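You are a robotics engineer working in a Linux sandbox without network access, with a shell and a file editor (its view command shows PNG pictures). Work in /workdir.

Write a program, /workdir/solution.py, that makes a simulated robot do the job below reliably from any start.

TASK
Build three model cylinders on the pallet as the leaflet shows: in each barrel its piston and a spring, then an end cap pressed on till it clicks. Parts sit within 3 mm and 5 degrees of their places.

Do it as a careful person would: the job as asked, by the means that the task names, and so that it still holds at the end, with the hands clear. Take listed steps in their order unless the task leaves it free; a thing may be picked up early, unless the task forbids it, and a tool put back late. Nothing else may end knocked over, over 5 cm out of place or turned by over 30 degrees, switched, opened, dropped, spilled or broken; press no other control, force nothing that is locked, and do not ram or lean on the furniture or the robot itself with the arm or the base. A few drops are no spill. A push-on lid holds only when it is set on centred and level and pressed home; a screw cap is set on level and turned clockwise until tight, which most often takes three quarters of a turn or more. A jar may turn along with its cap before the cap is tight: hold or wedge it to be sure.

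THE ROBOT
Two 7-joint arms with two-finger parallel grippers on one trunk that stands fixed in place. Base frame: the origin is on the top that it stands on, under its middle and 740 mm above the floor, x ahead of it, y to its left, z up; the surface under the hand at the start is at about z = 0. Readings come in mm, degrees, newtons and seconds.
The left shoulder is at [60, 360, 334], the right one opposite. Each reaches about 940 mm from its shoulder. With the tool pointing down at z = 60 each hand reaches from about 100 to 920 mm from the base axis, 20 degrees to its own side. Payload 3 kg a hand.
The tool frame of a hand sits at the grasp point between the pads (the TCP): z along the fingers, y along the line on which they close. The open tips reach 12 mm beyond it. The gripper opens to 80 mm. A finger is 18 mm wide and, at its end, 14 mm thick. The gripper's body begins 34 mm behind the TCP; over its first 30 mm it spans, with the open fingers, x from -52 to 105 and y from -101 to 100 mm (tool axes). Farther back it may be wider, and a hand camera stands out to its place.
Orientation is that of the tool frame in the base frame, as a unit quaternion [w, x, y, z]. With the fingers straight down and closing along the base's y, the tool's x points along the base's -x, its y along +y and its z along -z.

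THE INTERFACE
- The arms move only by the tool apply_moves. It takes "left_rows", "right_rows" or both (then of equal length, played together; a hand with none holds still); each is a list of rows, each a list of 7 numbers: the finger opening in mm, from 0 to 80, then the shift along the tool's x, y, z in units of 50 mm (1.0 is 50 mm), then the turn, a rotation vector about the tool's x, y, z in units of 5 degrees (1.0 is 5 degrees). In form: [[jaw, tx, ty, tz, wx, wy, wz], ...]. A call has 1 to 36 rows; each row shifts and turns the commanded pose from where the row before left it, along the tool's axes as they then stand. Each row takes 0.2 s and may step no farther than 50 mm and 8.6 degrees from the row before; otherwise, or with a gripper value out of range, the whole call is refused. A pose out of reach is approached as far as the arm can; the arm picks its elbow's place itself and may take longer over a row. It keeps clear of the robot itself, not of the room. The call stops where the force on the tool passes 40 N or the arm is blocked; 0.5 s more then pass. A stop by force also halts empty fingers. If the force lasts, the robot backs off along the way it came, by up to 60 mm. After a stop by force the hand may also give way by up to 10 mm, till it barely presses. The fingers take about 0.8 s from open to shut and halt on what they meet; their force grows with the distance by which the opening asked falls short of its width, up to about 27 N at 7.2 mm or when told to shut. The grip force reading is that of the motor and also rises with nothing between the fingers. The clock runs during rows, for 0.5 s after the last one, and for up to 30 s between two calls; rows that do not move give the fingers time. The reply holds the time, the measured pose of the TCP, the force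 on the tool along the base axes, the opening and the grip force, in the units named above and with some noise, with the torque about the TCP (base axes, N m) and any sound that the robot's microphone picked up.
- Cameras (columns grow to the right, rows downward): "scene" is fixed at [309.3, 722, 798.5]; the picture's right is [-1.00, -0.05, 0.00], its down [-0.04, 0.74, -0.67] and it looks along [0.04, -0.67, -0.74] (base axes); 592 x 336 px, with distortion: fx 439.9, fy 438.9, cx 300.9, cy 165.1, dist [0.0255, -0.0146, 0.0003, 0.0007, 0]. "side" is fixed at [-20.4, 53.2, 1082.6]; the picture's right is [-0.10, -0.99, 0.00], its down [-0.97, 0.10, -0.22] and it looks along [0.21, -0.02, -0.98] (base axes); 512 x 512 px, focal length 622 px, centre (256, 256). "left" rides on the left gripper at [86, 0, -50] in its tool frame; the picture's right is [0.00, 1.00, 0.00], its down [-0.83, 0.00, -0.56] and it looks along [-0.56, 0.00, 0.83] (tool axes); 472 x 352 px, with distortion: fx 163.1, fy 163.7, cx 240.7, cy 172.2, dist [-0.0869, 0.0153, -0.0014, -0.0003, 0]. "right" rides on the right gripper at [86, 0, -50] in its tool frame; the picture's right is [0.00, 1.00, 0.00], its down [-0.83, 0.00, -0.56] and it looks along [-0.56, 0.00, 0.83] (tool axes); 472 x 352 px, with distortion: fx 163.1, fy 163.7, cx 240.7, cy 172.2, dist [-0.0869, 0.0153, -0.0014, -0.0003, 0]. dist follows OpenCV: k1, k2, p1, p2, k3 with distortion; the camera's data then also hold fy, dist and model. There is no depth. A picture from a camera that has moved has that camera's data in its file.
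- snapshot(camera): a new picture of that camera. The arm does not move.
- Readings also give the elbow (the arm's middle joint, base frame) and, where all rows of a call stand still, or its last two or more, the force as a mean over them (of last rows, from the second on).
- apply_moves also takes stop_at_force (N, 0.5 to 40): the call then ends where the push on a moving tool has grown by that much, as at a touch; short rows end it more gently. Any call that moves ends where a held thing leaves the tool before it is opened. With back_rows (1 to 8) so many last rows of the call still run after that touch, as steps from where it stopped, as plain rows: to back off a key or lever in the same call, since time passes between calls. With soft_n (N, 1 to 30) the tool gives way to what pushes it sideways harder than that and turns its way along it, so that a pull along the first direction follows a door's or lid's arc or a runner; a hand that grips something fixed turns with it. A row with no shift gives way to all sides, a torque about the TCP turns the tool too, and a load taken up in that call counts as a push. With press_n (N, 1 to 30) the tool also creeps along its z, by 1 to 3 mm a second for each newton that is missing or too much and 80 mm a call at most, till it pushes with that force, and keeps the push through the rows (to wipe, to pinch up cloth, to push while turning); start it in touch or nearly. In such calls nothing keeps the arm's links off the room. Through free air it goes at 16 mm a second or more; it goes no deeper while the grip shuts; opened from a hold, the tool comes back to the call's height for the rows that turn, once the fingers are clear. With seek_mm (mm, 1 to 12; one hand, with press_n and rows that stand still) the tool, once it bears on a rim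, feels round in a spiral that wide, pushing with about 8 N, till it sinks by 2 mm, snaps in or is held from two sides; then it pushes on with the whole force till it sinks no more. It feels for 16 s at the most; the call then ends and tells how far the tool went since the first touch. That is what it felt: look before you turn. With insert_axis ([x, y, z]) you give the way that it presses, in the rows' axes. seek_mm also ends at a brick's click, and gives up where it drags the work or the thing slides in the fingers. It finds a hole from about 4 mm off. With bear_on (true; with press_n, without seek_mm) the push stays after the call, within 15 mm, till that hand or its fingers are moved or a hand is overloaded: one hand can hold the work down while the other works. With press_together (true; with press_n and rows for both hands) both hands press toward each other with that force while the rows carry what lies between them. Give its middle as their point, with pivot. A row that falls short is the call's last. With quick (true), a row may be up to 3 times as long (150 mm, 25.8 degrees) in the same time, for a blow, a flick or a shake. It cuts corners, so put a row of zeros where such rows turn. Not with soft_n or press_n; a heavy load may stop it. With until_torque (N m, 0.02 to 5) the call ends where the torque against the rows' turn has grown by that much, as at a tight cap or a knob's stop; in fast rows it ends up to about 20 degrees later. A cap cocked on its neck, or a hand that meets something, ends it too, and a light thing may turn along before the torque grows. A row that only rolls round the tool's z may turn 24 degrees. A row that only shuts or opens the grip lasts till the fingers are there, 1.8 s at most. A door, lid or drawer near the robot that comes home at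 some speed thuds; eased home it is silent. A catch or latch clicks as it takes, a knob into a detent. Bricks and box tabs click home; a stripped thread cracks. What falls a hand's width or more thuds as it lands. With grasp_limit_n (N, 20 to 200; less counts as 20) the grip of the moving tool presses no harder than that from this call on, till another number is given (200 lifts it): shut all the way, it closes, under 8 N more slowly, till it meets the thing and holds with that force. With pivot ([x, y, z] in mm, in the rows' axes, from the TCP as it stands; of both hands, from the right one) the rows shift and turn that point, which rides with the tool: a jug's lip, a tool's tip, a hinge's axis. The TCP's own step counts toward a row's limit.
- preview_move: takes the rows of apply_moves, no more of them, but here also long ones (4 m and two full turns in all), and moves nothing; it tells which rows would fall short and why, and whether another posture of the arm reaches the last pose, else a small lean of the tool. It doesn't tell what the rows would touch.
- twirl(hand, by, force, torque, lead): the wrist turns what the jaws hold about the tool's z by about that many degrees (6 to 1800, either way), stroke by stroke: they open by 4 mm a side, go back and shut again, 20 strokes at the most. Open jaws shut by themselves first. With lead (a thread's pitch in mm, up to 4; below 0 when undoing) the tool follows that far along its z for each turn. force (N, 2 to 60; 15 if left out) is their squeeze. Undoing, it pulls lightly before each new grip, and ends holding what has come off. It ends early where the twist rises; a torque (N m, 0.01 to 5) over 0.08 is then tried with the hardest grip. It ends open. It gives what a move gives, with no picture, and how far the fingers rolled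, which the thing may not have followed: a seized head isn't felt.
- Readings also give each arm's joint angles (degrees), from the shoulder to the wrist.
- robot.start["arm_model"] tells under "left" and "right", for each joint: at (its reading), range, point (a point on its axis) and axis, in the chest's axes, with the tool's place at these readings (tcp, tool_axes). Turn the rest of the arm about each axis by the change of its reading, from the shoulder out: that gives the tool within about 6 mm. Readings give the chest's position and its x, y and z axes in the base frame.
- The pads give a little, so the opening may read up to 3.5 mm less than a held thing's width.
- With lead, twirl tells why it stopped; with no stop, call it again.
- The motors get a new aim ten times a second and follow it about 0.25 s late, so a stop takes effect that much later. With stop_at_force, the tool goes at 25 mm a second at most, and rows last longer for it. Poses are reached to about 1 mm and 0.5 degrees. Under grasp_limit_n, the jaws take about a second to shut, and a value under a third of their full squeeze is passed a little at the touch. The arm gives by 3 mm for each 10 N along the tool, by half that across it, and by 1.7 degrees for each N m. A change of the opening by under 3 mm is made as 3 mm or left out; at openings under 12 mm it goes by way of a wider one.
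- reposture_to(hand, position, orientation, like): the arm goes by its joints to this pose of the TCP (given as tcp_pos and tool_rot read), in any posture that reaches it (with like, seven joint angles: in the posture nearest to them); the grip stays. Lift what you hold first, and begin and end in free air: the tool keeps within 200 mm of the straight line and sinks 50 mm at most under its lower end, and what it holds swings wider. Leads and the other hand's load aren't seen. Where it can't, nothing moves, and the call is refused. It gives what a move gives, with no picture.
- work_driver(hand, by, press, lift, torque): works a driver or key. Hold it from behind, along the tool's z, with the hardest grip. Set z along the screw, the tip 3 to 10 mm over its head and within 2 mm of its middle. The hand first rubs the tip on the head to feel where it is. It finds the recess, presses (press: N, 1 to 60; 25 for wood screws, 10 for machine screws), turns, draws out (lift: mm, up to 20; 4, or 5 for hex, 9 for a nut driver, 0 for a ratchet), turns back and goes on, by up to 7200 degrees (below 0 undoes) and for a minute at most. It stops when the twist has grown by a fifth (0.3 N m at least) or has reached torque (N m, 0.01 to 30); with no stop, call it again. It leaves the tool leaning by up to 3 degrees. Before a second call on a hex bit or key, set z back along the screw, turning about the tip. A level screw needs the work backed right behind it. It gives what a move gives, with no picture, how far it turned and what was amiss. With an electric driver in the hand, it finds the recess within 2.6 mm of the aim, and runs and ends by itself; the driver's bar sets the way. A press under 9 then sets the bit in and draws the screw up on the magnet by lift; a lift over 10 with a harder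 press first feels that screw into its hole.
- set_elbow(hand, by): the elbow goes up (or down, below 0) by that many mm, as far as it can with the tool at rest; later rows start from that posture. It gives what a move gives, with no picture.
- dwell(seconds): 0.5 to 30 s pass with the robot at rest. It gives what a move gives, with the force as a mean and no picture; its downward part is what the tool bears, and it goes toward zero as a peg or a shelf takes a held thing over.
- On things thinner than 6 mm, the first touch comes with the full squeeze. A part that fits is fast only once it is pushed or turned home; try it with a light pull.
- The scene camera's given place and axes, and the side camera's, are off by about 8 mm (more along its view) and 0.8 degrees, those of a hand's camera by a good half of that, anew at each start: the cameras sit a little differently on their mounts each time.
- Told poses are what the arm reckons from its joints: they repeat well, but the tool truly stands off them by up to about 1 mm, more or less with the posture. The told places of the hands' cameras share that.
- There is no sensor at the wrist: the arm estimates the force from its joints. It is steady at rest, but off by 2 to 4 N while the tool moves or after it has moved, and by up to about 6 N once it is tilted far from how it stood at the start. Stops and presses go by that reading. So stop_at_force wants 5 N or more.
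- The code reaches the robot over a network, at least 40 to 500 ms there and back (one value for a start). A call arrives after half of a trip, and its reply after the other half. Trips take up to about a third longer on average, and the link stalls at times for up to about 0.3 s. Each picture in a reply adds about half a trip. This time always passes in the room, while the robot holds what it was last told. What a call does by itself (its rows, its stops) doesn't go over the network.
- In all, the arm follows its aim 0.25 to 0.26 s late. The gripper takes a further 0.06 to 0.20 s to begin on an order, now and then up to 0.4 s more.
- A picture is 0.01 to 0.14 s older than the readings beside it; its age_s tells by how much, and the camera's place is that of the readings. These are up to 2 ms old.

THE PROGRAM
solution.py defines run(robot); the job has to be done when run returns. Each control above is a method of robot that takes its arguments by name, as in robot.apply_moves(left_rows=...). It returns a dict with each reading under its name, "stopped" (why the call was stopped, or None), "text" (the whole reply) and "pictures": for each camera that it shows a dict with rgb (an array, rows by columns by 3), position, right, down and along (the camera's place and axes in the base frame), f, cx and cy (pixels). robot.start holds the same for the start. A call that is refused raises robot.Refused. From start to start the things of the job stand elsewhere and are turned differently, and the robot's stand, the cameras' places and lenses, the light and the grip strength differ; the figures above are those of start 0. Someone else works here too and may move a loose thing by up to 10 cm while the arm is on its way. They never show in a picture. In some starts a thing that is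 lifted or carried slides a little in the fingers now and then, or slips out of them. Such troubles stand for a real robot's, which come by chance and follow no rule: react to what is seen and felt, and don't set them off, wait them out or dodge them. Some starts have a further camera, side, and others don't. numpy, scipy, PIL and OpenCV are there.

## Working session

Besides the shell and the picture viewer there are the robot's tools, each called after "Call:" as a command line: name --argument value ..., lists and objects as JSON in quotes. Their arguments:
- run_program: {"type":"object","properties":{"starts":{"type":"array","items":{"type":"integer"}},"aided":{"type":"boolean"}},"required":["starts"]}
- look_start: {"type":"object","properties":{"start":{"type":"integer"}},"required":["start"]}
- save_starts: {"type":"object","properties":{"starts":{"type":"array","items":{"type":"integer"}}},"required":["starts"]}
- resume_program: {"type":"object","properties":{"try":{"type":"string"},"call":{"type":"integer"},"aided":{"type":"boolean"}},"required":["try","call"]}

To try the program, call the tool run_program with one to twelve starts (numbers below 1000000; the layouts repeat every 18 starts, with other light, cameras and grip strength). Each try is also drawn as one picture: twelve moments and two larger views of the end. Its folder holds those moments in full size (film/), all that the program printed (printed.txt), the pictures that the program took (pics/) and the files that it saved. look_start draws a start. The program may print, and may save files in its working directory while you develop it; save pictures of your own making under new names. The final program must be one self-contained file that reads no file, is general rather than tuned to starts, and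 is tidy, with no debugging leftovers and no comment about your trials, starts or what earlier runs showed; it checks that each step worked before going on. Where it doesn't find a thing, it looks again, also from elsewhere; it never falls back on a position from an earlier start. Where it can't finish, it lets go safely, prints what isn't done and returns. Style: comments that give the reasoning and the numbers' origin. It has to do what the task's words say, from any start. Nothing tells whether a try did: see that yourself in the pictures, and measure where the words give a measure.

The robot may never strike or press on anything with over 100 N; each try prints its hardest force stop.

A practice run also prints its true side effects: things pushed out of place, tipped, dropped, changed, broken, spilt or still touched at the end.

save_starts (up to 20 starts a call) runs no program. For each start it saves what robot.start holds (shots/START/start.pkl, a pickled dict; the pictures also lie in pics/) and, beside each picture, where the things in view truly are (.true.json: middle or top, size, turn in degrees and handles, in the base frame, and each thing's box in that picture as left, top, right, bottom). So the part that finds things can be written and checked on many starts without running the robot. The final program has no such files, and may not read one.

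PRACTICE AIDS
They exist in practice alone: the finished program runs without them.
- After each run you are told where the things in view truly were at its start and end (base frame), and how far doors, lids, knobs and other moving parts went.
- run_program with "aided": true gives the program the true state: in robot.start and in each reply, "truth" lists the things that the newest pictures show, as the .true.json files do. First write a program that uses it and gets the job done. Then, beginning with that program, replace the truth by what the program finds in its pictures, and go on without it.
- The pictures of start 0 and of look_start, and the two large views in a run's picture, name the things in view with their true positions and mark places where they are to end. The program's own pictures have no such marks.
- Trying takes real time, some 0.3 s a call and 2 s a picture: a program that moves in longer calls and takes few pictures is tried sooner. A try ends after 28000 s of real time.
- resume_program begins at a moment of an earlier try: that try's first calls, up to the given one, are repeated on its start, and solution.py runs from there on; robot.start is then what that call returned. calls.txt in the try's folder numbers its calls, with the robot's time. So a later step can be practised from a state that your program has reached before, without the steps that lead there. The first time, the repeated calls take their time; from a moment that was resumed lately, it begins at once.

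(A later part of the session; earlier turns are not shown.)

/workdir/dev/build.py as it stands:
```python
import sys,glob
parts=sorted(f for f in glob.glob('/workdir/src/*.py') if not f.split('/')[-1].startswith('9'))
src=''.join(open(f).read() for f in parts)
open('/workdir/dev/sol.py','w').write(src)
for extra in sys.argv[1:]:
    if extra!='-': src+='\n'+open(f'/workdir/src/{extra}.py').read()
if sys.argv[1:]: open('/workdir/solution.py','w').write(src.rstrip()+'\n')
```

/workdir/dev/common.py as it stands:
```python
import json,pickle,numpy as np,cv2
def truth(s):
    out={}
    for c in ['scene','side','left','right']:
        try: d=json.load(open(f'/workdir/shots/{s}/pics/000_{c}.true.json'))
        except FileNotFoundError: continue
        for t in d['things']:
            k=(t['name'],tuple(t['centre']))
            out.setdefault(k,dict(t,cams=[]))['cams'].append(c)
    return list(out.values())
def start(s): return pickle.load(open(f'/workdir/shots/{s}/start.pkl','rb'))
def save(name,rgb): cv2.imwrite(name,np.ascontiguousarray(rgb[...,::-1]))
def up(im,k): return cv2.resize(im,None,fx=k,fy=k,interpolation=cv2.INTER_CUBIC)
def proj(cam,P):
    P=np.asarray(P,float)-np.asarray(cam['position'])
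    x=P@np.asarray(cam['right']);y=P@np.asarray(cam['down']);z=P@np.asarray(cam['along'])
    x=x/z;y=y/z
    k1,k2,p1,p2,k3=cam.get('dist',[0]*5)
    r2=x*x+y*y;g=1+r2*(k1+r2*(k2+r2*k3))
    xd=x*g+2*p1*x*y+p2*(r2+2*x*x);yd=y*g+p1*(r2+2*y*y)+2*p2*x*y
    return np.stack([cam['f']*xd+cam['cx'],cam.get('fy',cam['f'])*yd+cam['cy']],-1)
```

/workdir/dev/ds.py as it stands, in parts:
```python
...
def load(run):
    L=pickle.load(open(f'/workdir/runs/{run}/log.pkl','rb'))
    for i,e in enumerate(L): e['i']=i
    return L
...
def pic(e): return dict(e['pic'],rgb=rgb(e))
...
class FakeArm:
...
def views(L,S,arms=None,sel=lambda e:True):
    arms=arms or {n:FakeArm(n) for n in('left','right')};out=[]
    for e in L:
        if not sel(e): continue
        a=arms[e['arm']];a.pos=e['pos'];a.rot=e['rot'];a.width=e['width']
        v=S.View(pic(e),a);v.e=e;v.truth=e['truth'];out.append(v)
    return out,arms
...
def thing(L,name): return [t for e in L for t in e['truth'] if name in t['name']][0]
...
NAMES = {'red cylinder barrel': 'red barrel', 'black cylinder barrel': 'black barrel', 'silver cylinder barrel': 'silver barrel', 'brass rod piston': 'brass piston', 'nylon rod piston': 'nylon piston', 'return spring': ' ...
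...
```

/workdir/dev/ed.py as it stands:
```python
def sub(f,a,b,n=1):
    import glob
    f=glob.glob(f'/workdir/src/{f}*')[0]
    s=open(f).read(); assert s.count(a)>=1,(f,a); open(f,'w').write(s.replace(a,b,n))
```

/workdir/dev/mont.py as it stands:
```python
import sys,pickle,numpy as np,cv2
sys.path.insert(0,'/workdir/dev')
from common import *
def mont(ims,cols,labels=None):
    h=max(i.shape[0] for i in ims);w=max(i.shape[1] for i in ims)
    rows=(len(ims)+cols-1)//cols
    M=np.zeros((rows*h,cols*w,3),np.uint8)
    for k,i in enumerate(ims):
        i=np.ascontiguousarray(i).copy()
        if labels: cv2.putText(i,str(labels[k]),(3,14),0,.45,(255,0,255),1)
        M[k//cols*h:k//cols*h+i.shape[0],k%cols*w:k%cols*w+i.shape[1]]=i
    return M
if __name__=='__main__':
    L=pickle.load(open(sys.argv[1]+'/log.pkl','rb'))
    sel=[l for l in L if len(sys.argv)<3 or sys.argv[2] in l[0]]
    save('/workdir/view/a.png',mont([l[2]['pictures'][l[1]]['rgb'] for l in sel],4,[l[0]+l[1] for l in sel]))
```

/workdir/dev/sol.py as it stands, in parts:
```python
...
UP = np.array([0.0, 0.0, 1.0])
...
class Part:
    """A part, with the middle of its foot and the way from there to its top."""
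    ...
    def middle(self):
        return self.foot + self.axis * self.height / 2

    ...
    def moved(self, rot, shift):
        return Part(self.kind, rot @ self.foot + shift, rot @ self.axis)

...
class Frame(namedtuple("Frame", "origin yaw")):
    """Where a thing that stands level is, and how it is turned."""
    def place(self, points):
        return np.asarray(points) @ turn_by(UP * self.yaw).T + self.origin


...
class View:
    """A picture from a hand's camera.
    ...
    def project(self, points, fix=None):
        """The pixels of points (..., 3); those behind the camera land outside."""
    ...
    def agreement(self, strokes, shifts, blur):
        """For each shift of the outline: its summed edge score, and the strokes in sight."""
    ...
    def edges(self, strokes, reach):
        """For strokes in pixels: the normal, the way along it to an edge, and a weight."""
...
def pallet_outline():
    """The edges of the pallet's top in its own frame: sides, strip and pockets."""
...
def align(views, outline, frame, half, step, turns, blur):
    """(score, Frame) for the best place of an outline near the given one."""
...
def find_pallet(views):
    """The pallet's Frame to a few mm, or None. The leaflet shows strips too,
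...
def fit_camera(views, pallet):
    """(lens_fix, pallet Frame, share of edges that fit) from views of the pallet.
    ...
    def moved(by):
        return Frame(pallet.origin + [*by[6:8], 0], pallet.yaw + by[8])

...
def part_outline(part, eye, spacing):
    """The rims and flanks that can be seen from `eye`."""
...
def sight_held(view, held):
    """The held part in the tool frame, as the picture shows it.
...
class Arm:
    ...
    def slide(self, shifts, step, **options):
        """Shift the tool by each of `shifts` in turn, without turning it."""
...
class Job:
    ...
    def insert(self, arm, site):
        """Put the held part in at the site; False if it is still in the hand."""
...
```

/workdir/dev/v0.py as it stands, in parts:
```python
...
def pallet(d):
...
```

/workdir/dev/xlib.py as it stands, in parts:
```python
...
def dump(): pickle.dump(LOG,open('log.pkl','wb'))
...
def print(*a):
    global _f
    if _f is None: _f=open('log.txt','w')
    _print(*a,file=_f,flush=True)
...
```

```bash
cd /workdir && grep -h "STEP camera" runs/0[12]*/log.txt | sed 's/.*camera//' | sort -k8 | awk '{print}' | sed 's/  */ /g' | python3 -c "
import sys,re,numpy as np
R=[list(map(float,re.findall(r'-?\d+\.?\d*',l))) for l in sys.stdin]
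R=np.array([r for r in R if len(r)==11]);np.set_printoptions(suppress=True,precision=2,linewidth=200)
print(len(R),R[:,1:7].std(0),np.abs(R[:,1:7]).max(0));print(R[np.argsort(R[:,-1])][:12])"
cat > dev/t_cal2.py <<'E'
import sys; sys.path.insert(0,'/workdir/dev')
from ds import *
import sol as S
L=load(sys.argv[1])
V,arms=views(L,S,sel=lambda e:e['tag']=='survey')
pal=S.find_pallet(V)
C,arms=views(L,S,sel=lambda e:e['tag']=='calibrate')
outline=S.pallet_outline()
k=int(sys.argv[2])
vs=C[k:k+7]
for dz in range(-18,19,3):
    vs[0].arm.lens_fix=np.array([0,0,dz,0,0,0.])
    print(dz,[round(float(S.align([v], outline[::2], pal, 21, 3, (-3, 0, 3), 2.0)[0]),2) for v in vs])
E
python3 dev/t_cal2.py 022_start53 7
```

```text
69 [2.67 2.94 4.13 0.35 0.41 0.43] [ 7.5  8.7 13.   1.4  1.3  1.7]
[[  7.    -3.3   -0.    -6.3   -0.1   -1.3   -0.8  291.   131.7    0.     0.33]
 [  7.    -4.4    3.    -4.4    0.2   -1.1    1.6  291.9  130.1    0.     0.34]
 [  7.     7.2    8.7   -3.5    1.4   -1.3    1.7  241.3  -17.5    0.     0.35]
 [  7.    -0.6    5.2   -5.7    0.6   -0.7    1.2  295.4  133.3    0.     0.42]
 [  7.     0.9   -2.9   -5.3   -0.2    0.5    0.1  240.5   79.2    0.     0.85]
 [  7.     1.1   -1.1    1.4   -0.2    0.1   -0.4  290.   -20.5    0.     0.88]
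 [  7.    -2.1   -1.4    0.2   -0.     0.1    0.2  291.   129.4    0.     0.89]
 [  7.     0.4   -0.4    1.4    0.     0.3   -0.2  290.2  -20.4    0.     0.89]
 [  7.    -2.3   -1.8    0.1   -0.2    0.2    0.1  291.1  129.3    0.     0.89]
 [  7.     1.7    1.7   -7.7   -0.2   -0.2   -0.3  289.1   28.9    0.     0.9 ]
 [  7.    -7.5   -2.3    1.2    0.5   -0.2   -0.4  290.3  129.6    0.     0.9 ]
 [  7.    -0.1   -2.1    1.4   -0.5    0.3    0.1  290.3  129.     0.     0.91]]
-18 [0.67, 0.55, 0.6, 0.58, 0.61, 0.67, 0.68]
-15 [0.59, 0.56, 0.62, 0.57, 0.6, 0.58, 0.55]
-12 [0.58, 0.48, 0.56, 0.56, 0.56, 0.62, 0.54]
-9 [0.5, 0.4, 0.47, 0.5, 0.45, 0.47, 0.38]
-6 [0.44, 0.38, 0.45, 0.44, 0.44, 0.41, 0.35]
-3 [0.42, 0.32, 0.39, 0.43, 0.37, 0.38, 0.32]
0 [0.37, 0.34, 0.32, 0.39, 0.33, 0.31, 0.26]
3 [0.34, 0.31, 0.3, 0.35, 0.28, 0.29, 0.25]
6 [0.29, 0.26, 0.25, 0.29, 0.24, 0.26, 0.19]
9 [0.27, 0.25, 0.2, 0.26, 0.21, 0.21, 0.18]
12 [0.22, 0.24, 0.19, 0.22, 0.18, 0.18, 0.18]
15 [0.2, 0.2, 0.17, 0.18, 0.16, 0.18, 0.19]
18 [0.16, 0.22, 0.16, 0.17, 0.15, 0.14, 0.17]
```

```bash
cd /workdir && python3 - <<'E'
import sys; sys.path.insert(0,'dev')
from ed import sub
sub('20','''    # Each picture is first matched alone, since at the start they disagree
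    # by more than the distance between neighbouring edges.
    matches = [align([view], outline[::2], pallet, 21, 3, (-3, 0, 3), 2.0)[1] for view in views]
    start = least_squares(
        lambda by: np.concatenate([by[:6] / [5, 5, 5, 0.5, 0.5, 0.5] * 3] + [
            (view.project(moved(by).place(outline[::8, 0]), by[:6])
             - view.project(match.place(outline[::8, 0]))).ravel()
            for view, match in zip(views, matches)]),
''','''    # Each picture is first matched alone, since at the start they disagree
    # by more than the distance between neighbouring edges. A camera that is
    # off along its view makes the pallet seem higher or lower in all of them.
    tried = [[align([view], outline[::2], Frame(pallet.origin + rise * UP, pallet.yaw),
                    30, 3, (-3, 0, 3), 2.0) for view in views]
             for rise in range(-30, 31, 5)]
    matches = max(tried, key=lambda matches: sum(map(first, matches)))
    start = least_squares(
        lambda by: np.concatenate([by[:6] / [5, 5, 10, 0.5, 0.5, 0.5] * 3] + [
            (view.project(moved(by).place(outline[::8, 0]), by[:6])
             - view.project(match.place(outline[::8, 0]))).ravel()
            for view, (_, match) in zip(views, matches)]),
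''')
E
python3 dev/build.py; cat > dev/t_cal3.py <<'E'
import sys,glob,time; sys.path.insert(0,'/workdir/dev')
from ds import *
import sol as S
for r in sorted(glob.glob('/workdir/runs/02*')):
    r=r.split('/')[-1]
    L=load(r)
    V,arms=views(L,S,sel=lambda e:e['tag']=='survey')
    pal=S.find_pallet(V)
    tp=thing(L,'pallet')['centre']
    C,arms=views(L,S,sel=lambda e:e['tag']=='calibrate')
    for n in ('left','right'):
        cs=[v for v in C if v.arm.name==n]
        for k in range(0,len(cs),7):
            t=time.time()
            f,p,s=S.fit_camera(cs[k:k+7],pal)
            print(r,n[0],len(cs[k:k+7]),f,(p.origin-tp)[:2],round(p.yaw,2),round(s,2),'pal0',(pal.origin-tp)[:2],round(time.time()-t,1))
E
python3 dev/t_cal3.py
```

```text
020_start25 l 7 [ 3.27  1.79 -5.5  -0.29  0.   -0.12] [ 0.88 -0.66] 0.28 0.94 pal0 [-0.98 -1.08] 2.8
020_start25 r 7 [-1.5   0.09  2.5  -0.48  0.41 -0.02] [-0.29 -0.31] 0.37 0.95 pal0 [-0.98 -1.08] 2.6
020_start26 l 7 [-1.45  0.34 -4.55 -0.4  -0.14 -0.09] [-0.69 -0.15] 0.08 0.95 pal0 [-0.53  0.51] 2.9
020_start26 r 7 [ 3.6   1.81 -1.27 -0.61  0.31 -0.07] [0.29 0.82] 0.16 0.95 pal0 [-0.53  0.51] 3.1
020_start27 l 7 [-2.3  -1.78  0.1  -0.21  0.2   0.12] [ 1.11 -0.75] 0.08 0.89 pal0 [5.19 1.76] 2.8
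020_start27 r 7 [-2.26 -8.18 -5.57  0.34  0.01 -0.1 ] [-0.67  0.21] 0.1 0.98 pal0 [5.19 1.76] 3.1
020_start28 l 7 [ 2.63 -2.45  4.87  0.18  0.25  0.12] [-0.24 -0.31] -0.17 0.97 pal0 [ 0.6  -6.12] 3.1
020_start28 r 7 [-1.96  0.41 -4.22 -0.22  0.76 -0.2 ] [0.56 0.25] 0.17 0.96 pal0 [ 0.6  -6.12] 3.1
020_start29 l 7 [-0.23 -0.32 -3.97 -0.32  0.18 -0.05] [0.33 0.21] 0.07 0.94 pal0 [-0.28 -0.28] 3.0
020_start29 r 7 [ 1.85 -1.04  2.23 -0.41 -0.04  0.  ] [-0.1  -0.76] 0.18 0.97 pal0 [-0.28 -0.28] 3.1
020_start30 l 7 [ 3.94 -2.88  4.36  0.21 -0.08  0.54] [-0.14 -1.17] 0.13 0.97 pal0 [ 0.92 -3.54] 3.1
020_start30 r 7 [-1.95  0.07  0.67  0.1   0.46 -0.21] [-0.27  0.72] 0.34 0.97 pal0 [ 0.92 -3.54] 3.0
020_start31 l 7 [-3.37  1.81 -4.17  0.59 -0.04  0.59] [-0.29 -0.49] 0.14 0.95 pal0 [1.27 2.01] 2.2
020_start31 r 7 [-0.42 -1.42  5.15  0.09 -0.3   0.01] [-1.   -0.08] 0.04 0.94 pal0 [1.27 2.01] 2.3
020_start32 l 7 [-7.49 -2.25  1.17  0.49 -0.23 -0.35] [ 0.34 -0.41] -0.05 0.9 pal0 [3.58 3.94] 2.2
020_start32 r 7 [-1.74  1.27 -9.38 -0.23 -0.54  0.12] [-0.81  0.21] 0.23 0.97 pal0 [3.58 3.94] 2.3
020_start33 l 7 [ 1.79  1.86 -4.05 -0.39  0.31  0.11] [-0.5   0.12] -0.08 0.95 pal0 [-0.22 -1.2 ] 2.3
020_start33 r 7 [-3.95 -0.19 -1.82 -0.22  0.64 -0.17] [0.45 0.18] 0.2 0.95 pal0 [-0.22 -1.2 ] 2.5
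020_start34 l 7 [ 2.24 -1.2   4.77 -0.14 -0.19 -0.28] [-1.15  0.44] 0.15 0.94 pal0 [-1.47 -0.69] 3.0
020_start34 r 7 [ 1.06 -1.09  1.37 -0.16  0.13 -0.37] [ 0.04 -0.48] -0.03 0.89 pal0 [-1.47 -0.69] 3.0
020_start35 l 7 [-0.1  -2.06  1.36 -0.55  0.32  0.13] [ 0.25 -0.96] -0.29 0.91 pal0 [-0.85 -0.36] 3.0
020_start35 r 7 [ 0.58 -0.52  5.06  0.12  0.3  -0.5 ] [-0.32  1.19] 0.2 0.95 pal0 [-0.85 -0.36] 3.1
020_start36 l 7 [-0.59  3.26  4.06  0.13  0.49  0.09] [ 0.1  -0.31] 0.08 0.94 pal0 [-2.32 -2.23] 2.9
020_start36 r 7 [-3.28 -3.25 -1.85 -0.53  0.41  0.22] [0.52 0.47] 0.13 0.97 pal0 [-2.32 -2.23] 3.0
021_start26 l 7 [-1.64  0.07 -4.6  -0.52 -0.03 -0.19] [-0.55 -0.18] 0.22 0.95 pal0 [-0.52  0.46] 3.0
021_start26 r 7 [ 3.55  2.4  -1.19 -0.44  0.27  0.06] [0.4  0.81] 0.03 0.94 pal0 [-0.52  0.46] 3.0
021_start27 l 7 [-2.11 -1.4   0.2  -0.01  0.13  0.16] [ 1.05 -0.64] 0.01 0.89 pal0 [5.08 2.3 ] 2.9
021_start27 r 7 [-2.13 -7.99 -5.51  0.38 -0.01 -0.1 ] [-0.67  0.22] 0.1 0.99 pal0 [5.08 2.3 ] 2.8
021_start28 l 7 [ 2.14 -2.43  4.93  0.21  0.48 -0.11] [-0.22 -0.3 ] 0.12 0.96 pal0 [ 1.05 -6.5 ] 3.0
021_start28 r 7 [-2.16  0.66 -4.21 -0.14  0.72 -0.11] [0.65 0.13] 0.08 0.96 pal0 [ 1.05 -6.5 ] 2.9
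021_start30 l 7 [ 4.31 -2.26  4.38  0.39 -0.17  0.45] [-0.07 -1.1 ] 0.2 0.97 pal0 [ 0.77 -3.16] 2.9
021_start30 r 7 [-1.58 -0.45  0.62 -0.07  0.2   0.05] [-0.16  0.67] 0.0 0.94 pal0 [ 0.77 -3.16] 3.1
021_start34 l 7 [ 1.87 -1.26  4.73 -0.1  -0.19  0.16] [-1.19  0.61] -0.24 0.93 pal0 [-1.16 -0.92] 2.9
021_start34 r 7 [ 0.46 -0.41  1.44  0.01  0.29 -0.19] [ 0.25 -0.42] -0.14 0.88 pal0 [-1.16 -0.92] 2.9
021_start35 l 7 [ 0.11 -1.89  1.44 -0.49  0.24  0.17] [ 0.22 -0.92] -0.36 0.91 pal0 [-0.89 -0.51] 2.5
021_start35 r 7 [ 0.83 -0.39  5.08  0.2   0.27 -0.41] [-0.44  1.25] 0.09 0.95 pal0 [-0.89 -0.51] 2.6
021_start36 l 7 [-0.61  3.12  4.    0.05  0.49  0.04] [ 0.14 -0.51] 0.12 0.94 pal0 [-2.24 -2.4 ] 2.6
021_start36 r 7 [-3.95 -2.79 -1.89 -0.38  0.56  0.4 ] [0.6  0.44] 0.04 0.97 pal0 [-2.24 -2.4 ] 2.7
022_start37 l 7 [ 2.21 -0.92 -1.76  0.17 -0.1  -0.35] [-0.02  0.23] 0.01 0.97 pal0 [ 3.02 -0.15] 2.7
022_start37 r 7 [ 0.91 -2.93 -5.3  -0.23  0.55  0.14] [ 0.46 -0.83] 0.14 0.85 pal0 [ 3.02 -0.15] 2.7
022_start38 l 7 [-2.18 -0.46 -6.82 -0.35  0.56  0.09] [0.07 0.64] 0.08 0.94 pal0 [-0.22  1.57] 2.7
022_start38 r 7 [-0.33  1.53  3.86 -0.15 -0.24 -0.06] [ 0.6  -0.24] 0.0 0.95 pal0 [-0.22  1.57] 2.7
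022_start39 l 7 [-2.16 -2.31 -2.89 -0.14 -0.03 -0.2 ] [-0.55 -0.57] 0.23 0.96 pal0 [ 0.91 -0.6 ] 3.0
022_start39 r 7 [ 2.24  1.33  1.23 -0.18  0.28  0.4 ] [-0.57  0.29] 0.11 0.94 pal0 [ 0.91 -0.6 ] 2.6
022_start40 l 7 [-1.7   3.15  0.44 -0.07 -0.07  0.24] [-0.08 -0.12] -0.15 0.92 pal0 [0.65 2.13] 2.9
022_start40 r 7 [ 0.34 -2.36 -0.28  0.16  0.28 -0.51] [0.43 0.76] 0.2 0.94 pal0 [0.65 2.13] 2.9
022_start41 l 7 [ 0.84 -4.5  -0.39 -0.27  0.2   0.32] [ 0.83 -0.11] -0.22 0.95 pal0 [-0.6  -1.46] 3.0
022_start41 r 7 [-2.72  1.17  2.84 -0.5  -0.02  0.1 ] [ 0.02 -0.27] -0.2 0.95 pal0 [-0.6  -1.46] 3.0
022_start42 l 7 [  5.66   2.78 -13.06  -0.23  -0.08   0.09] [0.15 0.28] 0.07 0.93 pal0 [ 3.84 -0.21] 2.7
022_start42 l 7 [  6.03   2.51 -12.99  -0.35  -0.14   0.02] [0.22 0.08] 0.1 0.92 pal0 [ 3.84 -0.21] 2.7
022_start42 r 7 [ 0.04 -1.66 -3.01  0.24  0.09  0.36] [-0.28  0.57] -0.27 0.9 pal0 [ 3.84 -0.21] 2.7
022_start53 l 7 [ -5.95   0.62 -15.47   0.08   0.27  -0.2 ] [0.34 0.39] 0.09 0.94 pal0 [4.39 3.18] 2.9
022_start53 l 7 [ -5.65   0.45 -15.53   0.04   0.17  -0.18] [0.26 0.22] 0.04 0.92 pal0 [4.39 3.18] 3.1
022_start53 l 7 [ -5.99   0.66 -15.2    0.1    0.3   -0.24] [0.36 0.36] 0.13 0.9 pal0 [4.39 3.18] 2.9
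022_start53 r 7 [-0.44  1.56  1.42 -0.56  0.16  0.22] [-0.22  0.15] -0.03 0.97 pal0 [4.39 3.18] 2.8
```

```bash
cd /workdir && dev/E '022_start{38,40}' 'EVENT|examine|put_down|real' 150; for s in 38 39 40 41 42; do dev/E "022_start$s" 'EVENT|examine|put_down|real|release' 150; done
```

```text
== 022_start{38,40}
== 022_start38
[164] EVENT unseen black barrel [321.2 -222.4 15.9] err [57.2 -43.4 -0.1] tilt 0
[240] examine black barrel [264.8 -179.8 15.8] [0. 0. 1.] views 60 7 -> [264.7 -179.9 15.8] [-0. -0. 1.] 1.51 err [0.7 -0.9 -0.2] tilt 0
[390] put_down nylon piston -28.9
[394] release pitch -28.95 [338.1 -222. 45.4]
[441] examine nylon piston [340. -224.1 22. ] [0. 0. 1.] views 87 9 -> [340.4 -224. 22. ] [0. 0. 1.] 1.22 err [0.4 -0. -0. ] tilt 0
[680] put_down cap 52.92
[684] release pitch 53.07 [380.7 329.3 18.1]
[707] examine cap [373.3 327.6 6. ] [0. 0. 1.] views 141 7 -> [374. 327.3 6. ] [0. 0. 1.] 1.72 err [0. 0.3 -0. ] tilt 0
[751] real 1389.0 cpu 75.36
== 022_start39
[159] EVENT unseen black barrel [394. -84. 16.] err [-3. 86. 0.] tilt 0
[233] examine black barrel [396.6 -170.6 16.1] [0. 0. 1.] views 60 7 -> [395.8 -171.1 16.1] [-0. -0. 1.] 1.62 err [-1.2 -1.1 0.1] tilt 0
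[340] put_down nylon piston 52.94
[349] release pitch 52.77 [405.2 128.9 45. ]
[371] examine nylon piston [406.7 120.7 22. ] [0. 0. 1.] views 88 6 -> [406.2 122.3 22. ] [0. 0. 1.] 1.21 err [-0.8 0.3 -0. ] tilt 0
[389] EVENT slid nylon piston [0. -0. 2.4] [-0. -0. -1.] err [-0.3 1.1 -2.1] tilt 0
[624] real 1050.68 cpu 63.13
== 022_start40
[213] EVENT unseen brass piston [414.3 223.6 22. ] err [64.3 -58.4 -0. ] tilt 0
[281] examine brass piston [350. 281.3 22.1] [0. 0. 1.] views 72 5 -> [350.4 282.3 22. ] [0. 0. 1.] 1.23 err [0.4 0.3 0. ] tilt 0
[348] EVENT stopped in row 3 (left hand): the held thing left the tool; the commanded pose is now the []
[348] EVENT lost brass piston
[348] EVENT recover
[424] examine brass piston [317.2 -193.7 21.9] [0. 0. 1.] views 108 7 -> [317.5 -193.7 21.9] [0. 0. 1.] 1.36 err [0.5 0.3 -0.1] tilt 0
[474] EVENT slid spring [-0. 0.2 2.1] [0. 0. -1.] err [0.4 -1.4 -0.9] tilt 1
[588] EVENT slid cap [-0. -0.5 2.2] [0. 0. -1.] err [-0.2 -0.5 0.1] tilt 1
[618] put_down cap 28.87
[622] release pitch 28.91 [409.5 502. 17.7]
[647] examine cap [406.7 500. 6. ] [0. 0. 1.] views 147 7 -> [406.6 501. 6. ] [0. 0. 1.] 1.7 err [-0.4 0. -0. ] tilt 0
[701] put_down cap 22.01
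[705] release pitch 22.01 [407.7 -120.9 17.7]
[719] examine cap [406.7 -120.7 6. ] [0. 0. 1.] views 163 4 -> [406.1 -121.2 6. ] [0. 0. 1.] 1.75 err [0.1 -0.2 -0. ] tilt 0
[766] real 1415.45 cpu 105.75
== 022_start41
[258] EVENT slid nylon piston [-0. 0.6 1.7] [0. -0. -1.] err [1.1 -0.7 -2. ] tilt 0
[283] put_down brass piston 52.92
[292] release pitch 53.39 [499.3 293.1 45.8]
[304] examine brass piston [506.7 293.1 22. ] [0. 0. 1.] views 69 2 -> [507.3 292.6 22. ] [0. 0. 1.] 1.24 err [1.3 -0.4 0. ] tilt 0
[507] EVENT hindered ['attempt:2043', 'advance:2035', 'fetch:1814', 'pick:1848', 'reach:1406']
[520] EVENT hindered ['attempt:2043', 'advance:2035', 'fetch:1814', 'pick:1848', 'reach:1406']
[549] EVENT hindered ['attempt:2043', 'advance:2035', 'fetch:1814', 'pick:1848', 'reach:1406']
[594] real 1157.03 cpu 85.43
== 022_start42
[209] EVENT unseen silver barrel [345.5 2.3 15.9] err [-6.5 93.3 -0.1] tilt 0
[284] examine silver barrel [352.3 -89.9 15.9] [0. 0. 1.] views 73 7 -> [351.5 -90. 15.8] [0. 0. 1.] 0.93 err [-0.5 1. -0.2] tilt 0
[336] EVENT not seated brass piston 0.53 err [0.2 -0.4 0. ] tilt 0
[339] EVENT not seated brass piston 0.51 err [0.2 -0.4 0. ] tilt 0
[472] EVENT hindered ['attempt:2043', 'advance:2035', 'fetch:1814', 'pick:1842', 'overhead:1418', 'reach:1405', 'travel:1401', 'follow:1084']
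[486] EVENT hindered ['attempt:2043', 'advance:2035', 'fetch:1814', 'pick:1861', 'follow:1084']
[509] EVENT slid brass piston [-0. 0.5 12.9] [0. -0. -1.] err [0.2 -0.6 -13.2] tilt 0
[519] EVENT not seated brass piston 0.5 err [1.1 0.2 0. ] tilt 0
[522] EVENT not seated brass piston 0.37 err [1.1 0.2 0. ] tilt 0
[678] EVENT not seated spring 0.03 err [0.3 1.1 -0.5] tilt 0
[681] EVENT not seated spring 0.03 err [0.3 1.1 -0.5] tilt 0
[805] EVENT slid spring [0. 0.4 -1.5] [-0. 0. -1.] err [-0.5 -0.2 1.5] tilt 0
[935] real 1736.71 cpu 226.42grep: /workdir/runs/022_start{38,40}/log.txt: No such file or directory
```

```bash
cd /workdir && cat dev/t_map.py; cat dev/t_hem.py; sed -n 1,40p dev/plan_test.py
```

```text
from plan_test import *
j=setup(0);j.room.loose=[]
kind=sys.argv[1];site=j.room.sites[0];site.parts=[]
while site.wanted!=kind: site.parts.append(site.seated(j.room.pallet))
print(kind)
for x in range(175,-1,-25):
    row=''
    for y in range(-100,101,25):
        p=Part(kind,np.array([x,y,0.]));j.room.loose=[p]
        if min(np.hypot(x,y)-45,np.hypot(x-60,y-360)-72)<p.shape.stack[0][0]+3: row+='#';continue
        ch='-'
        for k,st in enumerate(STANDING_STYLES):
            if j.planner.grasps([p],j.arms,st): ch=str(k);break
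        row+=ch if j.room.is_table(p.foot) else 'T'
    print(f'{x:4d}',row,flush=True)
p=Part(kind,np.array([72,45,0.]));j.room.loose=[p]
print([[(g.arm.name,g.pose.yaw,g.pose.pitch) for g in j.planner.grasps([p],j.arms,st)[:2]] for st in STANDING_STYLES])
from plan_test import *
for s in range(18):
    j=setup(s);t=time.time();print(s,[(p.kind,p.foot[:2].round().tolist()) for p in j.planner.hemmed_in()],round(time.time()-t,1),end='; ')
import sys,time;sys.path.insert(0,'/workdir/dev')
from ds import *
from sol import *
import sol as S
PAL={1:(240,80),6:(240,-20),**{k:(290,-20) for k in(12,13,15,16)},**{k:(290,130) for k in(9,11,14,17)}}
def setup(s):
    class R: start=start(s)
    j=Job(R);T=truth(s)
    pal=Frame(np.array([*PAL.get(s,(290,30)),0.]),0.)
    l=[t for t in T if t['name']=='leaflet'][0];yaw=l.get('yaw',l.get('turn'))+90
    j.room.furnish(pal,Frame(flat(l['centre'])-turn_by(UP*yaw)@[97,0,0],yaw));j.room.loose=true_parts(S,T)
    for a in j.arms: a.pallet=pal
    return j
if __name__=='__main__':
  for s in map(int,sys.argv[1:]):
    j=setup(s);t=time.time();out=[]
    if s==0:
        for a in j.arms:
            for nm,P,h in(('ov',OVERVIEW,360),('sw',SWEEP,290),('sw',SWEEP,240),('sw2',SECOND_SWEEP,290),('sw2',SECOND_SWEEP,240)):
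                print(a.name,nm,h,[(round(j.room.strain(a,p),1),round(clearance(p,80,j.room.obstacles()))) for p in sweep_poses(a,P,h)])
    for layer in range(4):
        for site in j.room.sites:
            for k,gs in enumerate(j.planner.grasp_groups(site)):
                if gs: break
            if not gs: out.append('NONE '+site.wanted)
            else:
                g=gs[0];j.room.loose.remove(g.part)
                out.append(f"{''.join(b.name[0] for b in j.planner.builders(site))}:{g.arm.name[0]}{g.pose.yaw:.0f}"+(f'/{g.pose.pitch}' if g.pose.pitch else '')+(f'RELAY{g.part.foot[:2]}' if k>4 else ''))
            site.parts.append(site.seated(j.room.pallet))
    print(s,' '.join(out),round(time.time()-t,1))
```

```bash
cd /workdir && dev/L 022_start41 495 560 175; dev/L 022_start42 462 522 175
```

```text
[496]  l 19 [440.2 360.7 370.0] F [-2.9 0.8 -0.7] w 46.2 q [-1 -31 0 143 0 68 0] t 679.4  
[497]  l 9 [288.7 410.2 720.4] F [-0.8 -1.2 -0.6] w 46.2 q [-6 -57 -1 113 -3 93 3] t 682.0  
[498]  r 9 [440.0 -359.3 369.6] F [1.8 -0.5 1.0] w 27.2 q [2 -31 -2 143 -1 67 1] t 684.5  
[499] STEP pick cap [202.5 289.2   6.2]  right 140 0
[501]  r 27 [206.6 288.3 82.6] F [-0.5 1.2 0.4] w 50.2 q [40 49 42 97 -42 50 -37] t 693.8  
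[502]   sight cap [201.5 289.3   0.1] moved [-0.9  0.1 -0. ] err [0.5 0.3 0.1] tilt 0
[503]   preview right: row 2 (row 2: the arm would meet the robot's body; short by 50.0 mm and 0.0 degrees; no clear posture reaches the last po
[504]   preview right: row 8 9 (row 8: the arm would meet the robot's body; short by 22.0 mm and 0.0 degrees; no clear posture reaches the last
[505]   preview right: row 8 9 (row 8: the arm would meet the robot's body; short by 22.0 mm and 0.0 degrees; no clear posture reaches the last
[506]   preview right: row 8 9 (row 8: the arm would meet the robot's body; short by 22.0 mm and 0.0 degrees; no clear posture reaches the last
[507]   preview right: row 8 9 (row 8: the arm would meet the robot's body; short by 22.0 mm and 0.0 degrees; no clear posture reaches the last
[507] EVENT hindered ['attempt:2043' 'advance:2035' 'fetch:1814' 'pick:1848' 'reach:1406']
[508]  r 4 [206.1 289.0 150.7] F [0.1 0.5 -0.6] w 50.2 q [36 44 48 98 -39 56 -39] t 696.8  
[509]    set_e r 0 [206.0 289.0 150.6] F [0.1 0.4 -0.9] w 50.2 q [36 44 48 98 -39 56 -39] t 697.8  
[511]  r 26 [441.6 -359.0 371.1] F [1.0 0.6 -0.4] w 50.2 q [-27 -34 24 142 14 69 -12] t 704.0  
[512] STEP pick cap [201.5 289.3   6.1]  right 170 0
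[514]  r 29 [204.0 289.1 82.7] F [-0.1 0.6 -0.4] w 50.2 q [39 51 44 97 -44 50 -66] t 712.8  
[515]   sight cap [201.2 289.1   0.1] moved [-0.4 -0.2 -0. ] err [0.2 0.1 0.1] tilt 0
[516]   preview right: row 2 (row 2: the arm would meet the robot's body; short by 50.0 mm and 0.0 degrees; no clear posture reaches the last po
[517]   preview right: row 8 9 (row 8: the arm would meet the robot's body; short by 22.0 mm and 0.0 degrees; no clear posture reaches the last
[518]   preview right: row 8 9 (row 8: the arm would meet the robot's body; short by 22.0 mm and 0.0 degrees; no clear posture reaches the last
[519]   preview right: row 8 9 (row 8: the arm would meet the robot's body; short by 22.0 mm and 0.0 degrees; no clear posture reaches the last
[520]   preview right: row 8 9 (row 8: the arm would meet the robot's body; short by 22.0 mm and 0.0 degrees; no clear posture reaches the last
[520] EVENT hindered ['attempt:2043' 'advance:2035' 'fetch:1814' 'pick:1848' 'reach:1406']
[521]  r 4 [204.3 289.5 149.4] F [0.7 0.8 -1.7] w 50.2 q [36 45 49 98 -40 56 -68] t 715.6  
[522]    set_e r 0 [204.2 289.4 149.7] F [0.6 0.2 -1.2] w 50.2 q [36 45 49 98 -40 56 -68] t 716.5  
[524]  r 28 [442.3 -358.2 372.6] F [1.0 0.9 0.9] w 50.2 q [-28 -34 25 142 15 69 -13] t 723.1  
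[525]   preview right: row 10 11 12 (row 10: the arm would meet the robot's body; short by 23.0 mm and 0.0 degrees; no clear posture reaches t
[526]   preview right: row 11 12 13 (row 11: the arm would meet the robot's body; short by 23.0 mm and 0.0 degrees; no clear posture reaches t
[527]   preview right: row 10 11 12 (row 10: the arm would meet the robot's body; short by 23.0 mm and 0.0 degrees; no clear posture reaches t
[528]   preview right: row 10 11 12 (row 10: the arm would meet the robot's body; short by 23.0 mm and 0.0 degrees; no clear posture reaches t
[529]   preview right: row 9 10 11 (row 9: the arm would meet the robot's body; short by 23.0 mm and 0.0 degrees; no clear posture reaches the
[530]   preview right: row 10 11 12 (row 10: the arm would meet the robot's body; short by 23.0 mm and 0.0 degrees; another posture of the arm
[531]   preview right: row 11 12 13 (row 11: the arm would meet the robot's body; short by 23.0 mm and 0.0 degrees; another posture of the arm
[532]   preview right: row 10 11 12 (row 10: the arm would meet the robot's body; short by 23.0 mm and 0.0 degrees; another posture of the arm
[533]   preview right: row 10 11 12 (row 10: the arm would meet the robot's body; short by 23.0 mm and 0.0 degrees; another posture of the arm
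[534]   preview right: row 9 10 11 (row 9: the arm would meet the robot's body; short by 23.0 mm and 0.0 degrees; another posture of the arm r
[535]   preview right: row 10 11 12 (row 10: the arm would meet the robot's body; short by 12.0 mm and 0.0 degrees; no clear posture reaches t
[536]   preview right: row 11 12 13 (row 11: the arm would meet the robot's body; short by 23.0 mm and 0.0 degrees; no clear posture reaches t
[537]   preview right: row 12 (row 12: the arm would meet the other arm; short by 44.0 mm and 0.0 degrees; no clear posture reaches the last pos
[538]   preview right: row 10 11 12 (row 10: the arm would meet the robot's body; short by 22.0 mm and 0.0 degrees; no clear posture reaches t
[539]   preview right: row 9 10 11 (row 9: the arm would meet the robot's body; short by 22.0 mm and 0.0 degrees; no clear posture reaches the
[540] STEP pick cap [201.2 289.1   6.1]  right 180 0
[542]  r 29 [200.0 287.7 83.6] F [0.0 0.5 0.7] w 50.2 q [38 51 45 97 -44 51 -76] t 736.0  
[543]   sight cap [201.2 289.3   0.1] moved [ 0.   0.1 -0. ] err [0.2 0.3 0.1] tilt 0
[544]    set_e r 0 [200.7 287.3 83.7] F [1.0 1.6 -0.6] w 50.2 q [44 47 38 98 -37 48 -80] t 737.7  
[545]   preview right: row 2 (row 2: the arm would meet the robot's body; short by 35.0 mm and 0.0 degrees; no clear posture reaches the last po
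[546]   preview right: row 8 9 (row 8: the arm would meet the robot's body; short by 22.0 mm and 0.0 degrees; no clear posture reaches the last
[547]   preview right: row 8 9 (row 8: the arm would meet the robot's body; short by 22.0 mm and 0.0 degrees; no clear posture reaches the last
[548]   preview right: row 8 9 (row 8: the arm would meet the robot's body; short by 22.0 mm and 0.0 degrees; no clear posture reaches the last
[549]   preview right: row 8 9 (row 8: the arm would meet the robot's body; short by 22.0 mm and 0.0 degrees; no clear posture reaches the last
[549] EVENT hindered ['attempt:2043' 'advance:2035' 'fetch:1814' 'pick:1848' 'reach:1406']
[550]  r 4 [200.1 287.3 149.7] F [0.7 1.8 -1.3] w 50.2 q [35 45 49 98 -40 55 -79] t 740.5  
[551]    set_e r 0 [200.0 287.5 149.5] F [0.5 1.7 -1.1] w 50.2 q [36 45 49 98 -40 55 -79] t 741.5  
[553]  r 28 [440.1 -359.8 369.8] F [1.6 0.3 -0.7] w 50.2 q [-28 -34 24 143 14 69 -13] t 748.0  
[554] STEP pick cap [201.2 289.3   6.1]  right 120 -15
[556]  r 25 [212.8 272.4 82.7] F [0.0 0.3 -0.8] w 50.2 q [35 45 40 110 -33 27 -26] t 756.9  
[557]   sight cap [201.6 289.4   0.1] moved [ 0.4  0.1 -0. ] err [0.6 0.4 0.1] tilt 0
[559]  r 3 [205.5 284.9 33.8] F [1.9 0.9 1.4] w 50.2 q [41 51 34 105 -36 24 -24] t 758.7  
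[560]   sight cap [201.4 289.3   0.1] moved [-0.1 -0.1  0. ] err [0.4 0.3 0.1] tilt 0
[462]  l 3 [209.8 -71.9 153.0] F [-0.3 1.3 0.3] w 19.8 q [35 3 35 145 -4 31 29] t 594.9  
[464]  l 3 [270.5 -133.4 114.6] F [-0.9 1.6 1.2] w 19.8 q [37 21 28 129 -18 33 35] t 596.1  
[465] STEP seated nylon piston 0.78 err [0.  0.4 0. ] tilt 0
[466]   preview left: row 6 7 (row 6: the arm would meet the other arm; short by 28.0 mm and 1.0 degrees; another posture of the arm reaches th
[467]   preview left: row 6 7 8 9 10 (row 6: the arm would meet the other arm; short by 47.0 mm and 1.0 degrees; another posture of the arm 
[468] STEP pick brass piston [  41.3 -164.2   22.1]  left -40 0
[469]   preview left: row 6 7 (row 6: the arm would meet the other arm; short by 28.0 mm and 1.0 degrees; no clear posture reaches the last pos
[470]   preview left: row 6 7 8 (row 6: the arm would meet the other arm; short by 47.0 mm and 1.0 degrees; no clear posture reaches the last 
[472]  l 10 [65.8 -164.8 151.1] F [0.5 0.4 -0.5] w 23.7 q [52 15 36 132 -15 35 60] t 600.5  
[472] EVENT hindered ['attempt:2043' 'advance:2035' 'fetch:1814' 'pick:1842' 'overhead:1418' 'reach:1405' 'travel:1401' 'follow:1084']
[473]  l 1 [66.2 -164.8 151.1] F [-0.5 -0.7 0.3] w 23.7 q [65 13 23 132 -9 35 55] t 601.8  
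[475]  l 25 [439.1 360.7 369.0] F [-0.9 -0.3 0.8] w 23.7 q [21 -33 -18 143 -10 68 9] t 607.4  
[476] STEP pick brass piston [  41.3 -164.2   22.1]  left -130 0
[478]  l 25 [40.8 -164.8 113.9] F [-0.6 0.1 0.3] w 23.7 q [47 24 42 131 -29 34 -17] t 616.2  
[479]   sight brass piston [  39.9 -166.2    0.1] moved [-1.4 -1.9  0. ] err [-0.1 -0.2  0.1] tilt 0
[481]  l 3 [40.3 -164.1 65.7] F [0.0 2.1 0.1] w 23.7 q [52 30 35 129 -36 30 -12] t 617.7  
[482]   sight brass piston [  40.4 -165.9    0.1] moved [ 0.5  0.3 -0. ] err [0.4 0.1 0.1] tilt 0
[483]  l 8 [39.7 -166.0 42.2] F [-0.4 0.6 1.9] w 23.7 q [54 34 33 128 -40 28 -9] t 620.0  
[484]   sight brass piston [  40.4 -165.8    0.1] moved [ 0.   0.1 -0. ] err [0.4 0.2 0.1] tilt 0
[485]  l 1 [39.8 -166.0 42.3] F [-0.2 0.5 2.0] w 9.0 q [54 34 33 128 -40 28 -9] t 621.4  
[486]  l 3 [40.1 -165.7 89.2] F [0.3 0.4 0.4] w 9.0 q [49 27 40 130 -34 32 -14] t 622.5  
[486] EVENT hindered ['attempt:2043' 'advance:2035' 'fetch:1814' 'pick:1861' 'follow:1084']
[487]  l 4 [40.0 -165.5 92.0] F [-0.5 -0.1 0.3] w 9.0 q [49 27 40 130 -33 32 -14] t 623.3  
[488]   preview left: row 1 2 (row 1: the arm would meet the other arm; short by 58.0 mm and 0.0 degrees; another posture of the arm reaches th
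[489]   preview left: row 1 (row 1: the arm would meet the other arm; short by 58.0 mm and 0.0 degrees; another posture of the arm reaches the l
[490]   preview left: row 1 2 (row 1: the arm would meet the other arm; short by 58.0 mm and 0.0 degrees; another posture of the arm reaches th
[491]   preview left: row 1 2 (row 1: the arm would meet the other arm; short by 108.0 mm and 0.0 degrees; another posture of the arm reaches t
[492]   preview left: row 1 2 (row 1: the arm would meet the other arm; short by 108.0 mm and 0.0 degrees; another posture of the arm reaches t
[493]   preview left: row 2 (row 2: the arm would meet the other arm; short by 60.0 mm and 0.0 degrees; no clear posture reaches the last pose f
[494]   preview left: row 1 2 (row 1: the arm would meet the other arm; short by 58.0 mm and 0.0 degrees; another posture of the arm reaches th
[495]   preview left: row 1 (row 1: the arm would meet the other arm; short by 58.0 mm and 0.0 degrees; another posture of the arm reaches the l
[496]   preview left: row 1 2 (row 1: the arm would meet the other arm; short by 58.0 mm and 0.0 degrees; another posture of the arm reaches th
[497]   preview left: row 1 2 (row 1: the arm would meet the other arm; short by 108.0 mm and 0.0 degrees; another posture of the arm reaches t
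[498]   preview left: row 1 2 (row 1: the arm would meet the other arm; short by 108.0 mm and 0.0 degrees; another posture of the arm reaches t
[500]  l 3 [100.2 -166.1 111.8] F [-0.4 0.2 0.3] w 9.0 q [41 24 42 130 -30 34 -23] t 626.2  
[502]  l 25 [440.5 360.1 369.6] F [0.0 -0.7 0.5] w 9.0 q [-14 -32 13 143 7 67 -6] t 631.9  
[505]  l 21 [329.5 -134.2 151.6] F [1.7 0.8 -0.4] w 9.0 q [20 23 41 123 -23 40 32] t 637.0  
[506]   held brass piston [ 0.  -0.7  0. ] [-0.  0. -1.] err [ 0.8 -0.1  0.4] tilt 0
[506]   sight silver barrel [268.1 -72.8  47. ] moved [-0.5 -0.7 -0. ] err [ 0.1  0.2 -0. ] tilt 0
[508]  l 4 [268.6 -73.1 131.9] F [0.0 1.5 2.3] w 9.0 q [16 13 45 140 -18 31 32] t 638.6  
[509] EVENT slid brass piston [-0.   0.5 12.9] [ 0. -0. -1.] err [  0.2  -0.6 -13.2] tilt 0
[510]  l 5 [268.8 -72.8 140.1] F [0.3 0.6 2.2] w 9.0 q [15 12 47 140 -16 32 31] t 640.4  
[511]  l 4 [268.2 -72.8 139.4] F [-0.7 -0.5 1.4] w 9.0 q [15 12 46 140 -16 32 31] t 642.0  
[512]  l 4 [268.4 -73.3 140.8] F [-0.3 0.0 0.8] w 9.0 q [15 12 47 140 -16 32 31] t 643.4  
[513]  l 18 [268.7 -73.5 104.1] F [1.2 0.3 1.6] w 9.0 q [20 18 40 140 -25 28 37] t 647.5  
[513]   lowered brass piston [268.2 -72.9  49. ]
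[514]  l 1 [268.6 -73.6 104.6] F [1.5 1.2 1.5] w 19.8 q [20 18 40 140 -25 28 37] t 648.5  
[515]  l 3 [268.3 -73.6 164.1] F [0.9 1.4 1.4] w 19.8 q [13 7 49 140 -9 34 26] t 649.6  
[516]    set_e l 0 [268.3 -73.8 164.4] F [0.9 1.1 0.9] w 19.8 q [13 7 49 140 -9 35 26] t 650.5  
[518]  l 3 [329.0 -133.0 114.3] F [-0.2 2.5 0.9] w 19.8 q [22 28 38 123 -29 37 36] t 651.7  
[519] EVENT not seated brass piston 0.5 err [1.1 0.2 0. ] tilt 0
[521]  l 1 [329.6 -132.9 146.3] F [-0.6 -0.1 0.8] w 19.8 q [19 24 42 124 -25 40 33] t 652.9  
[522] EVENT not seated brass piston 0.37 err [1.1 0.2 0. ] tilt 0
[522] STEP search from view 135
```

```bash
cd /workdir && grep -B1 -E "not seated|slid" runs/022_start42/log.txt | grep look
```

```text
[336]    look 91 shows
[339]    look 92 shows
[509]    look 132 insert
[519]    look 133 shows
[522]    look 134 shows
[678]    look 175 shows
[681]    look 176 shows
[805]    look 211 sight_seat
```

```bash
cd /workdir && python3 dev/ds.py 022_start42 91,92,131,132,133,134,175,176,211 3 1.0
```

```text
(no output)
```

View /workdir/view/a.png

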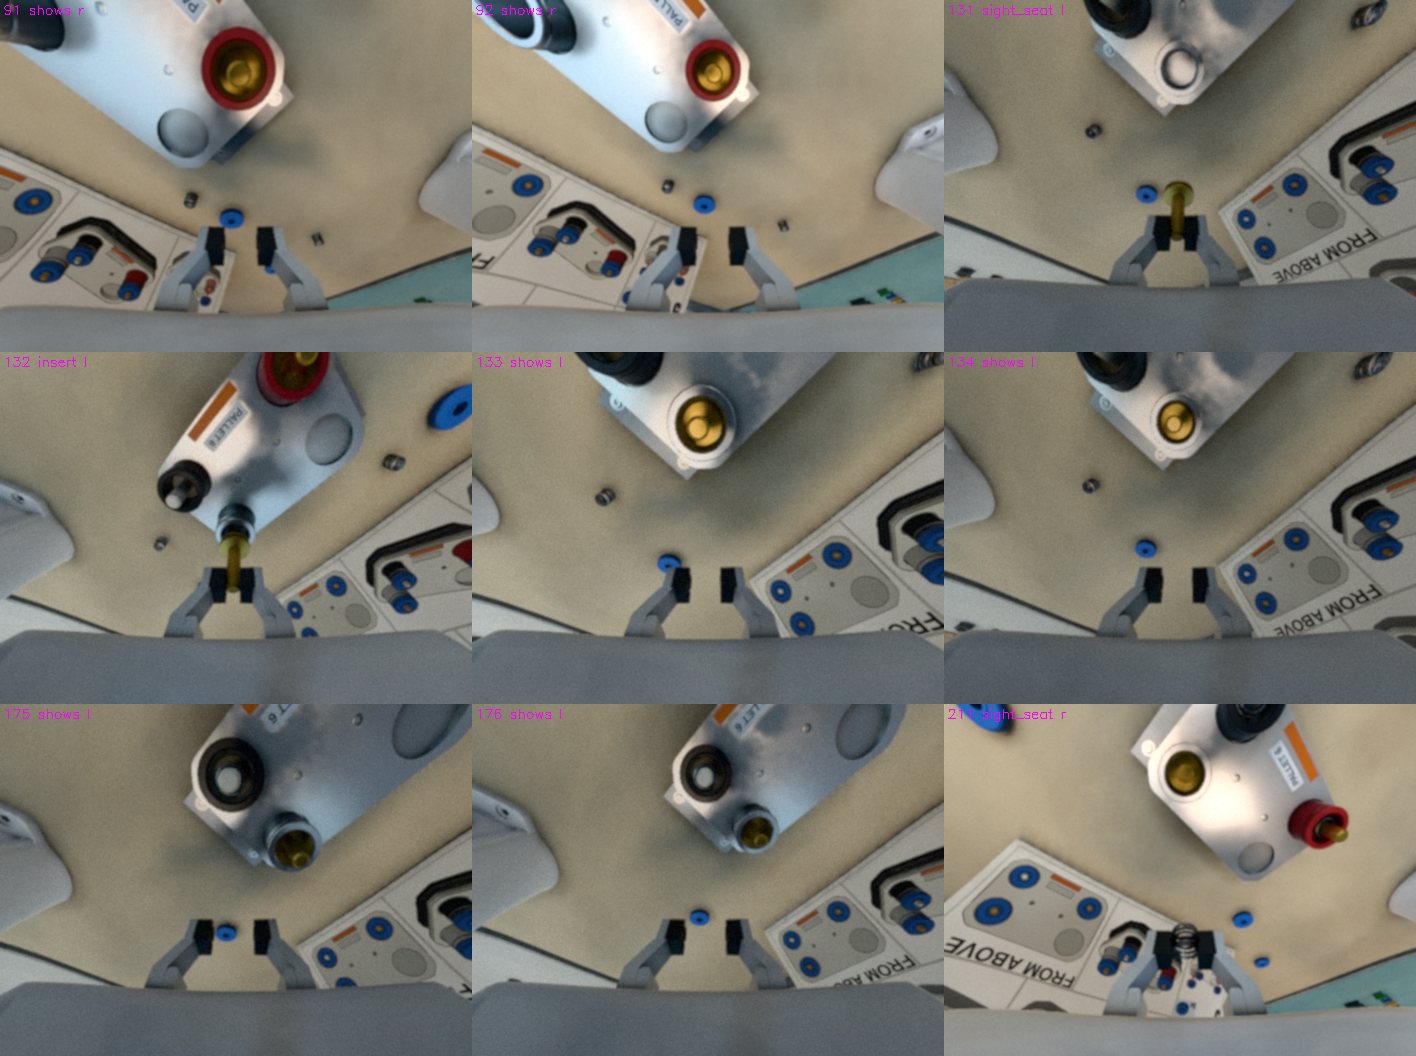

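```bash
cd /workdir && cat > dev/t_slide.py <<'E'
import sys,glob; sys.path.insert(0,'/workdir/dev')
from ds import *
import sol as S
from sol import *
rows=[]
for r in sorted(glob.glob('/workdir/runs/02*')):
    r=r.split('/')[-1]
    L=load(r)
    for e in L:
        if e['tag'] in('insert','sight_seat') and e['held']:
            a=FakeArm(e['arm']);a.pos=e['pos'];a.rot=e['rot'];a.width=e['width'];a.lens_fix=e['fix']
            v=S.View(pic(e),a);held=Part(*e['held']);part=held.moved(v.tool_rot,v.tool_pos)
            T=[t for t in e['truth'] if NAMES.get(t['name'])==part.kind]
            if not T: continue
            t=min(T,key=lambda t:np.linalg.norm(part.middle-t['centre']))
            true=part.middle[2]-t['centre'][2]
            d=np.arange(-8,12.1,.5)
            tot,cnt=v.agreement(part_outline(part,v.eye,1.5),d[:,None]*-UP,1.0);sc=tot/(cnt+15)
            seen=S.sight_held(v,held).moved(v.tool_rot,v.tool_pos)
            rows.append((r,e['i'],e['tag'],part.kind,true,d[sc.argmax()],sc.max(),sc[abs(d)<=1.5].max(),seen.middle[2]-t['centre'][2],t['tilt']))
pickle.dump(rows,open('/workdir/dev/slide.pkl','wb'))
print(len(rows))
for x in rows:
    if abs(x[4])>2.5 or abs(x[5])>2.5 or abs(x[8])>2.5: print(*[round(float(y),2) if not isinstance(y,str) else y for y in x])
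E
python3 dev/t_slide.py
```

```text
837
020_start26 332.0 insert cap 1.12 -2.0 0.46 0.44 3.25 9.0
020_start26 333.0 insert cap 2.95 0.0 0.41 0.41 2.95 9.0
020_start26 334.0 insert cap 3.45 0.0 0.43 0.43 3.45 9.0
020_start26 335.0 insert cap 2.94 0.5 0.42 0.42 2.94 9.0
020_start28 89.0 insert nylon piston 0.22 3.0 0.46 0.42 -2.45 0.0
020_start29 76.0 insert spring 2.63 0.5 0.58 0.58 2.63 0.0
020_start31 670.0 sight_seat cap 3.39 2.5 0.86 0.61 0.6 0.0
020_start31 686.0 sight_seat cap 2.92 2.0 0.89 0.81 0.81 0.0
020_start31 767.0 insert cap 2.71 1.5 0.88 0.88 1.2 0.0
020_start31 769.0 insert cap 3.5 3.0 0.85 0.57 0.82 1.0
021_start28 64.0 insert nylon piston 0.23 3.5 0.46 0.41 -3.03 0.0
022_start37 148.0 sight_seat spring 1.31 4.0 0.55 0.2 -2.74 0.0
022_start37 149.0 insert spring -3.23 -0.5 0.43 0.43 -3.23 0.0
022_start42 132.0 insert brass piston -0.34 12.0 0.45 0.37 -13.23 0.0
```

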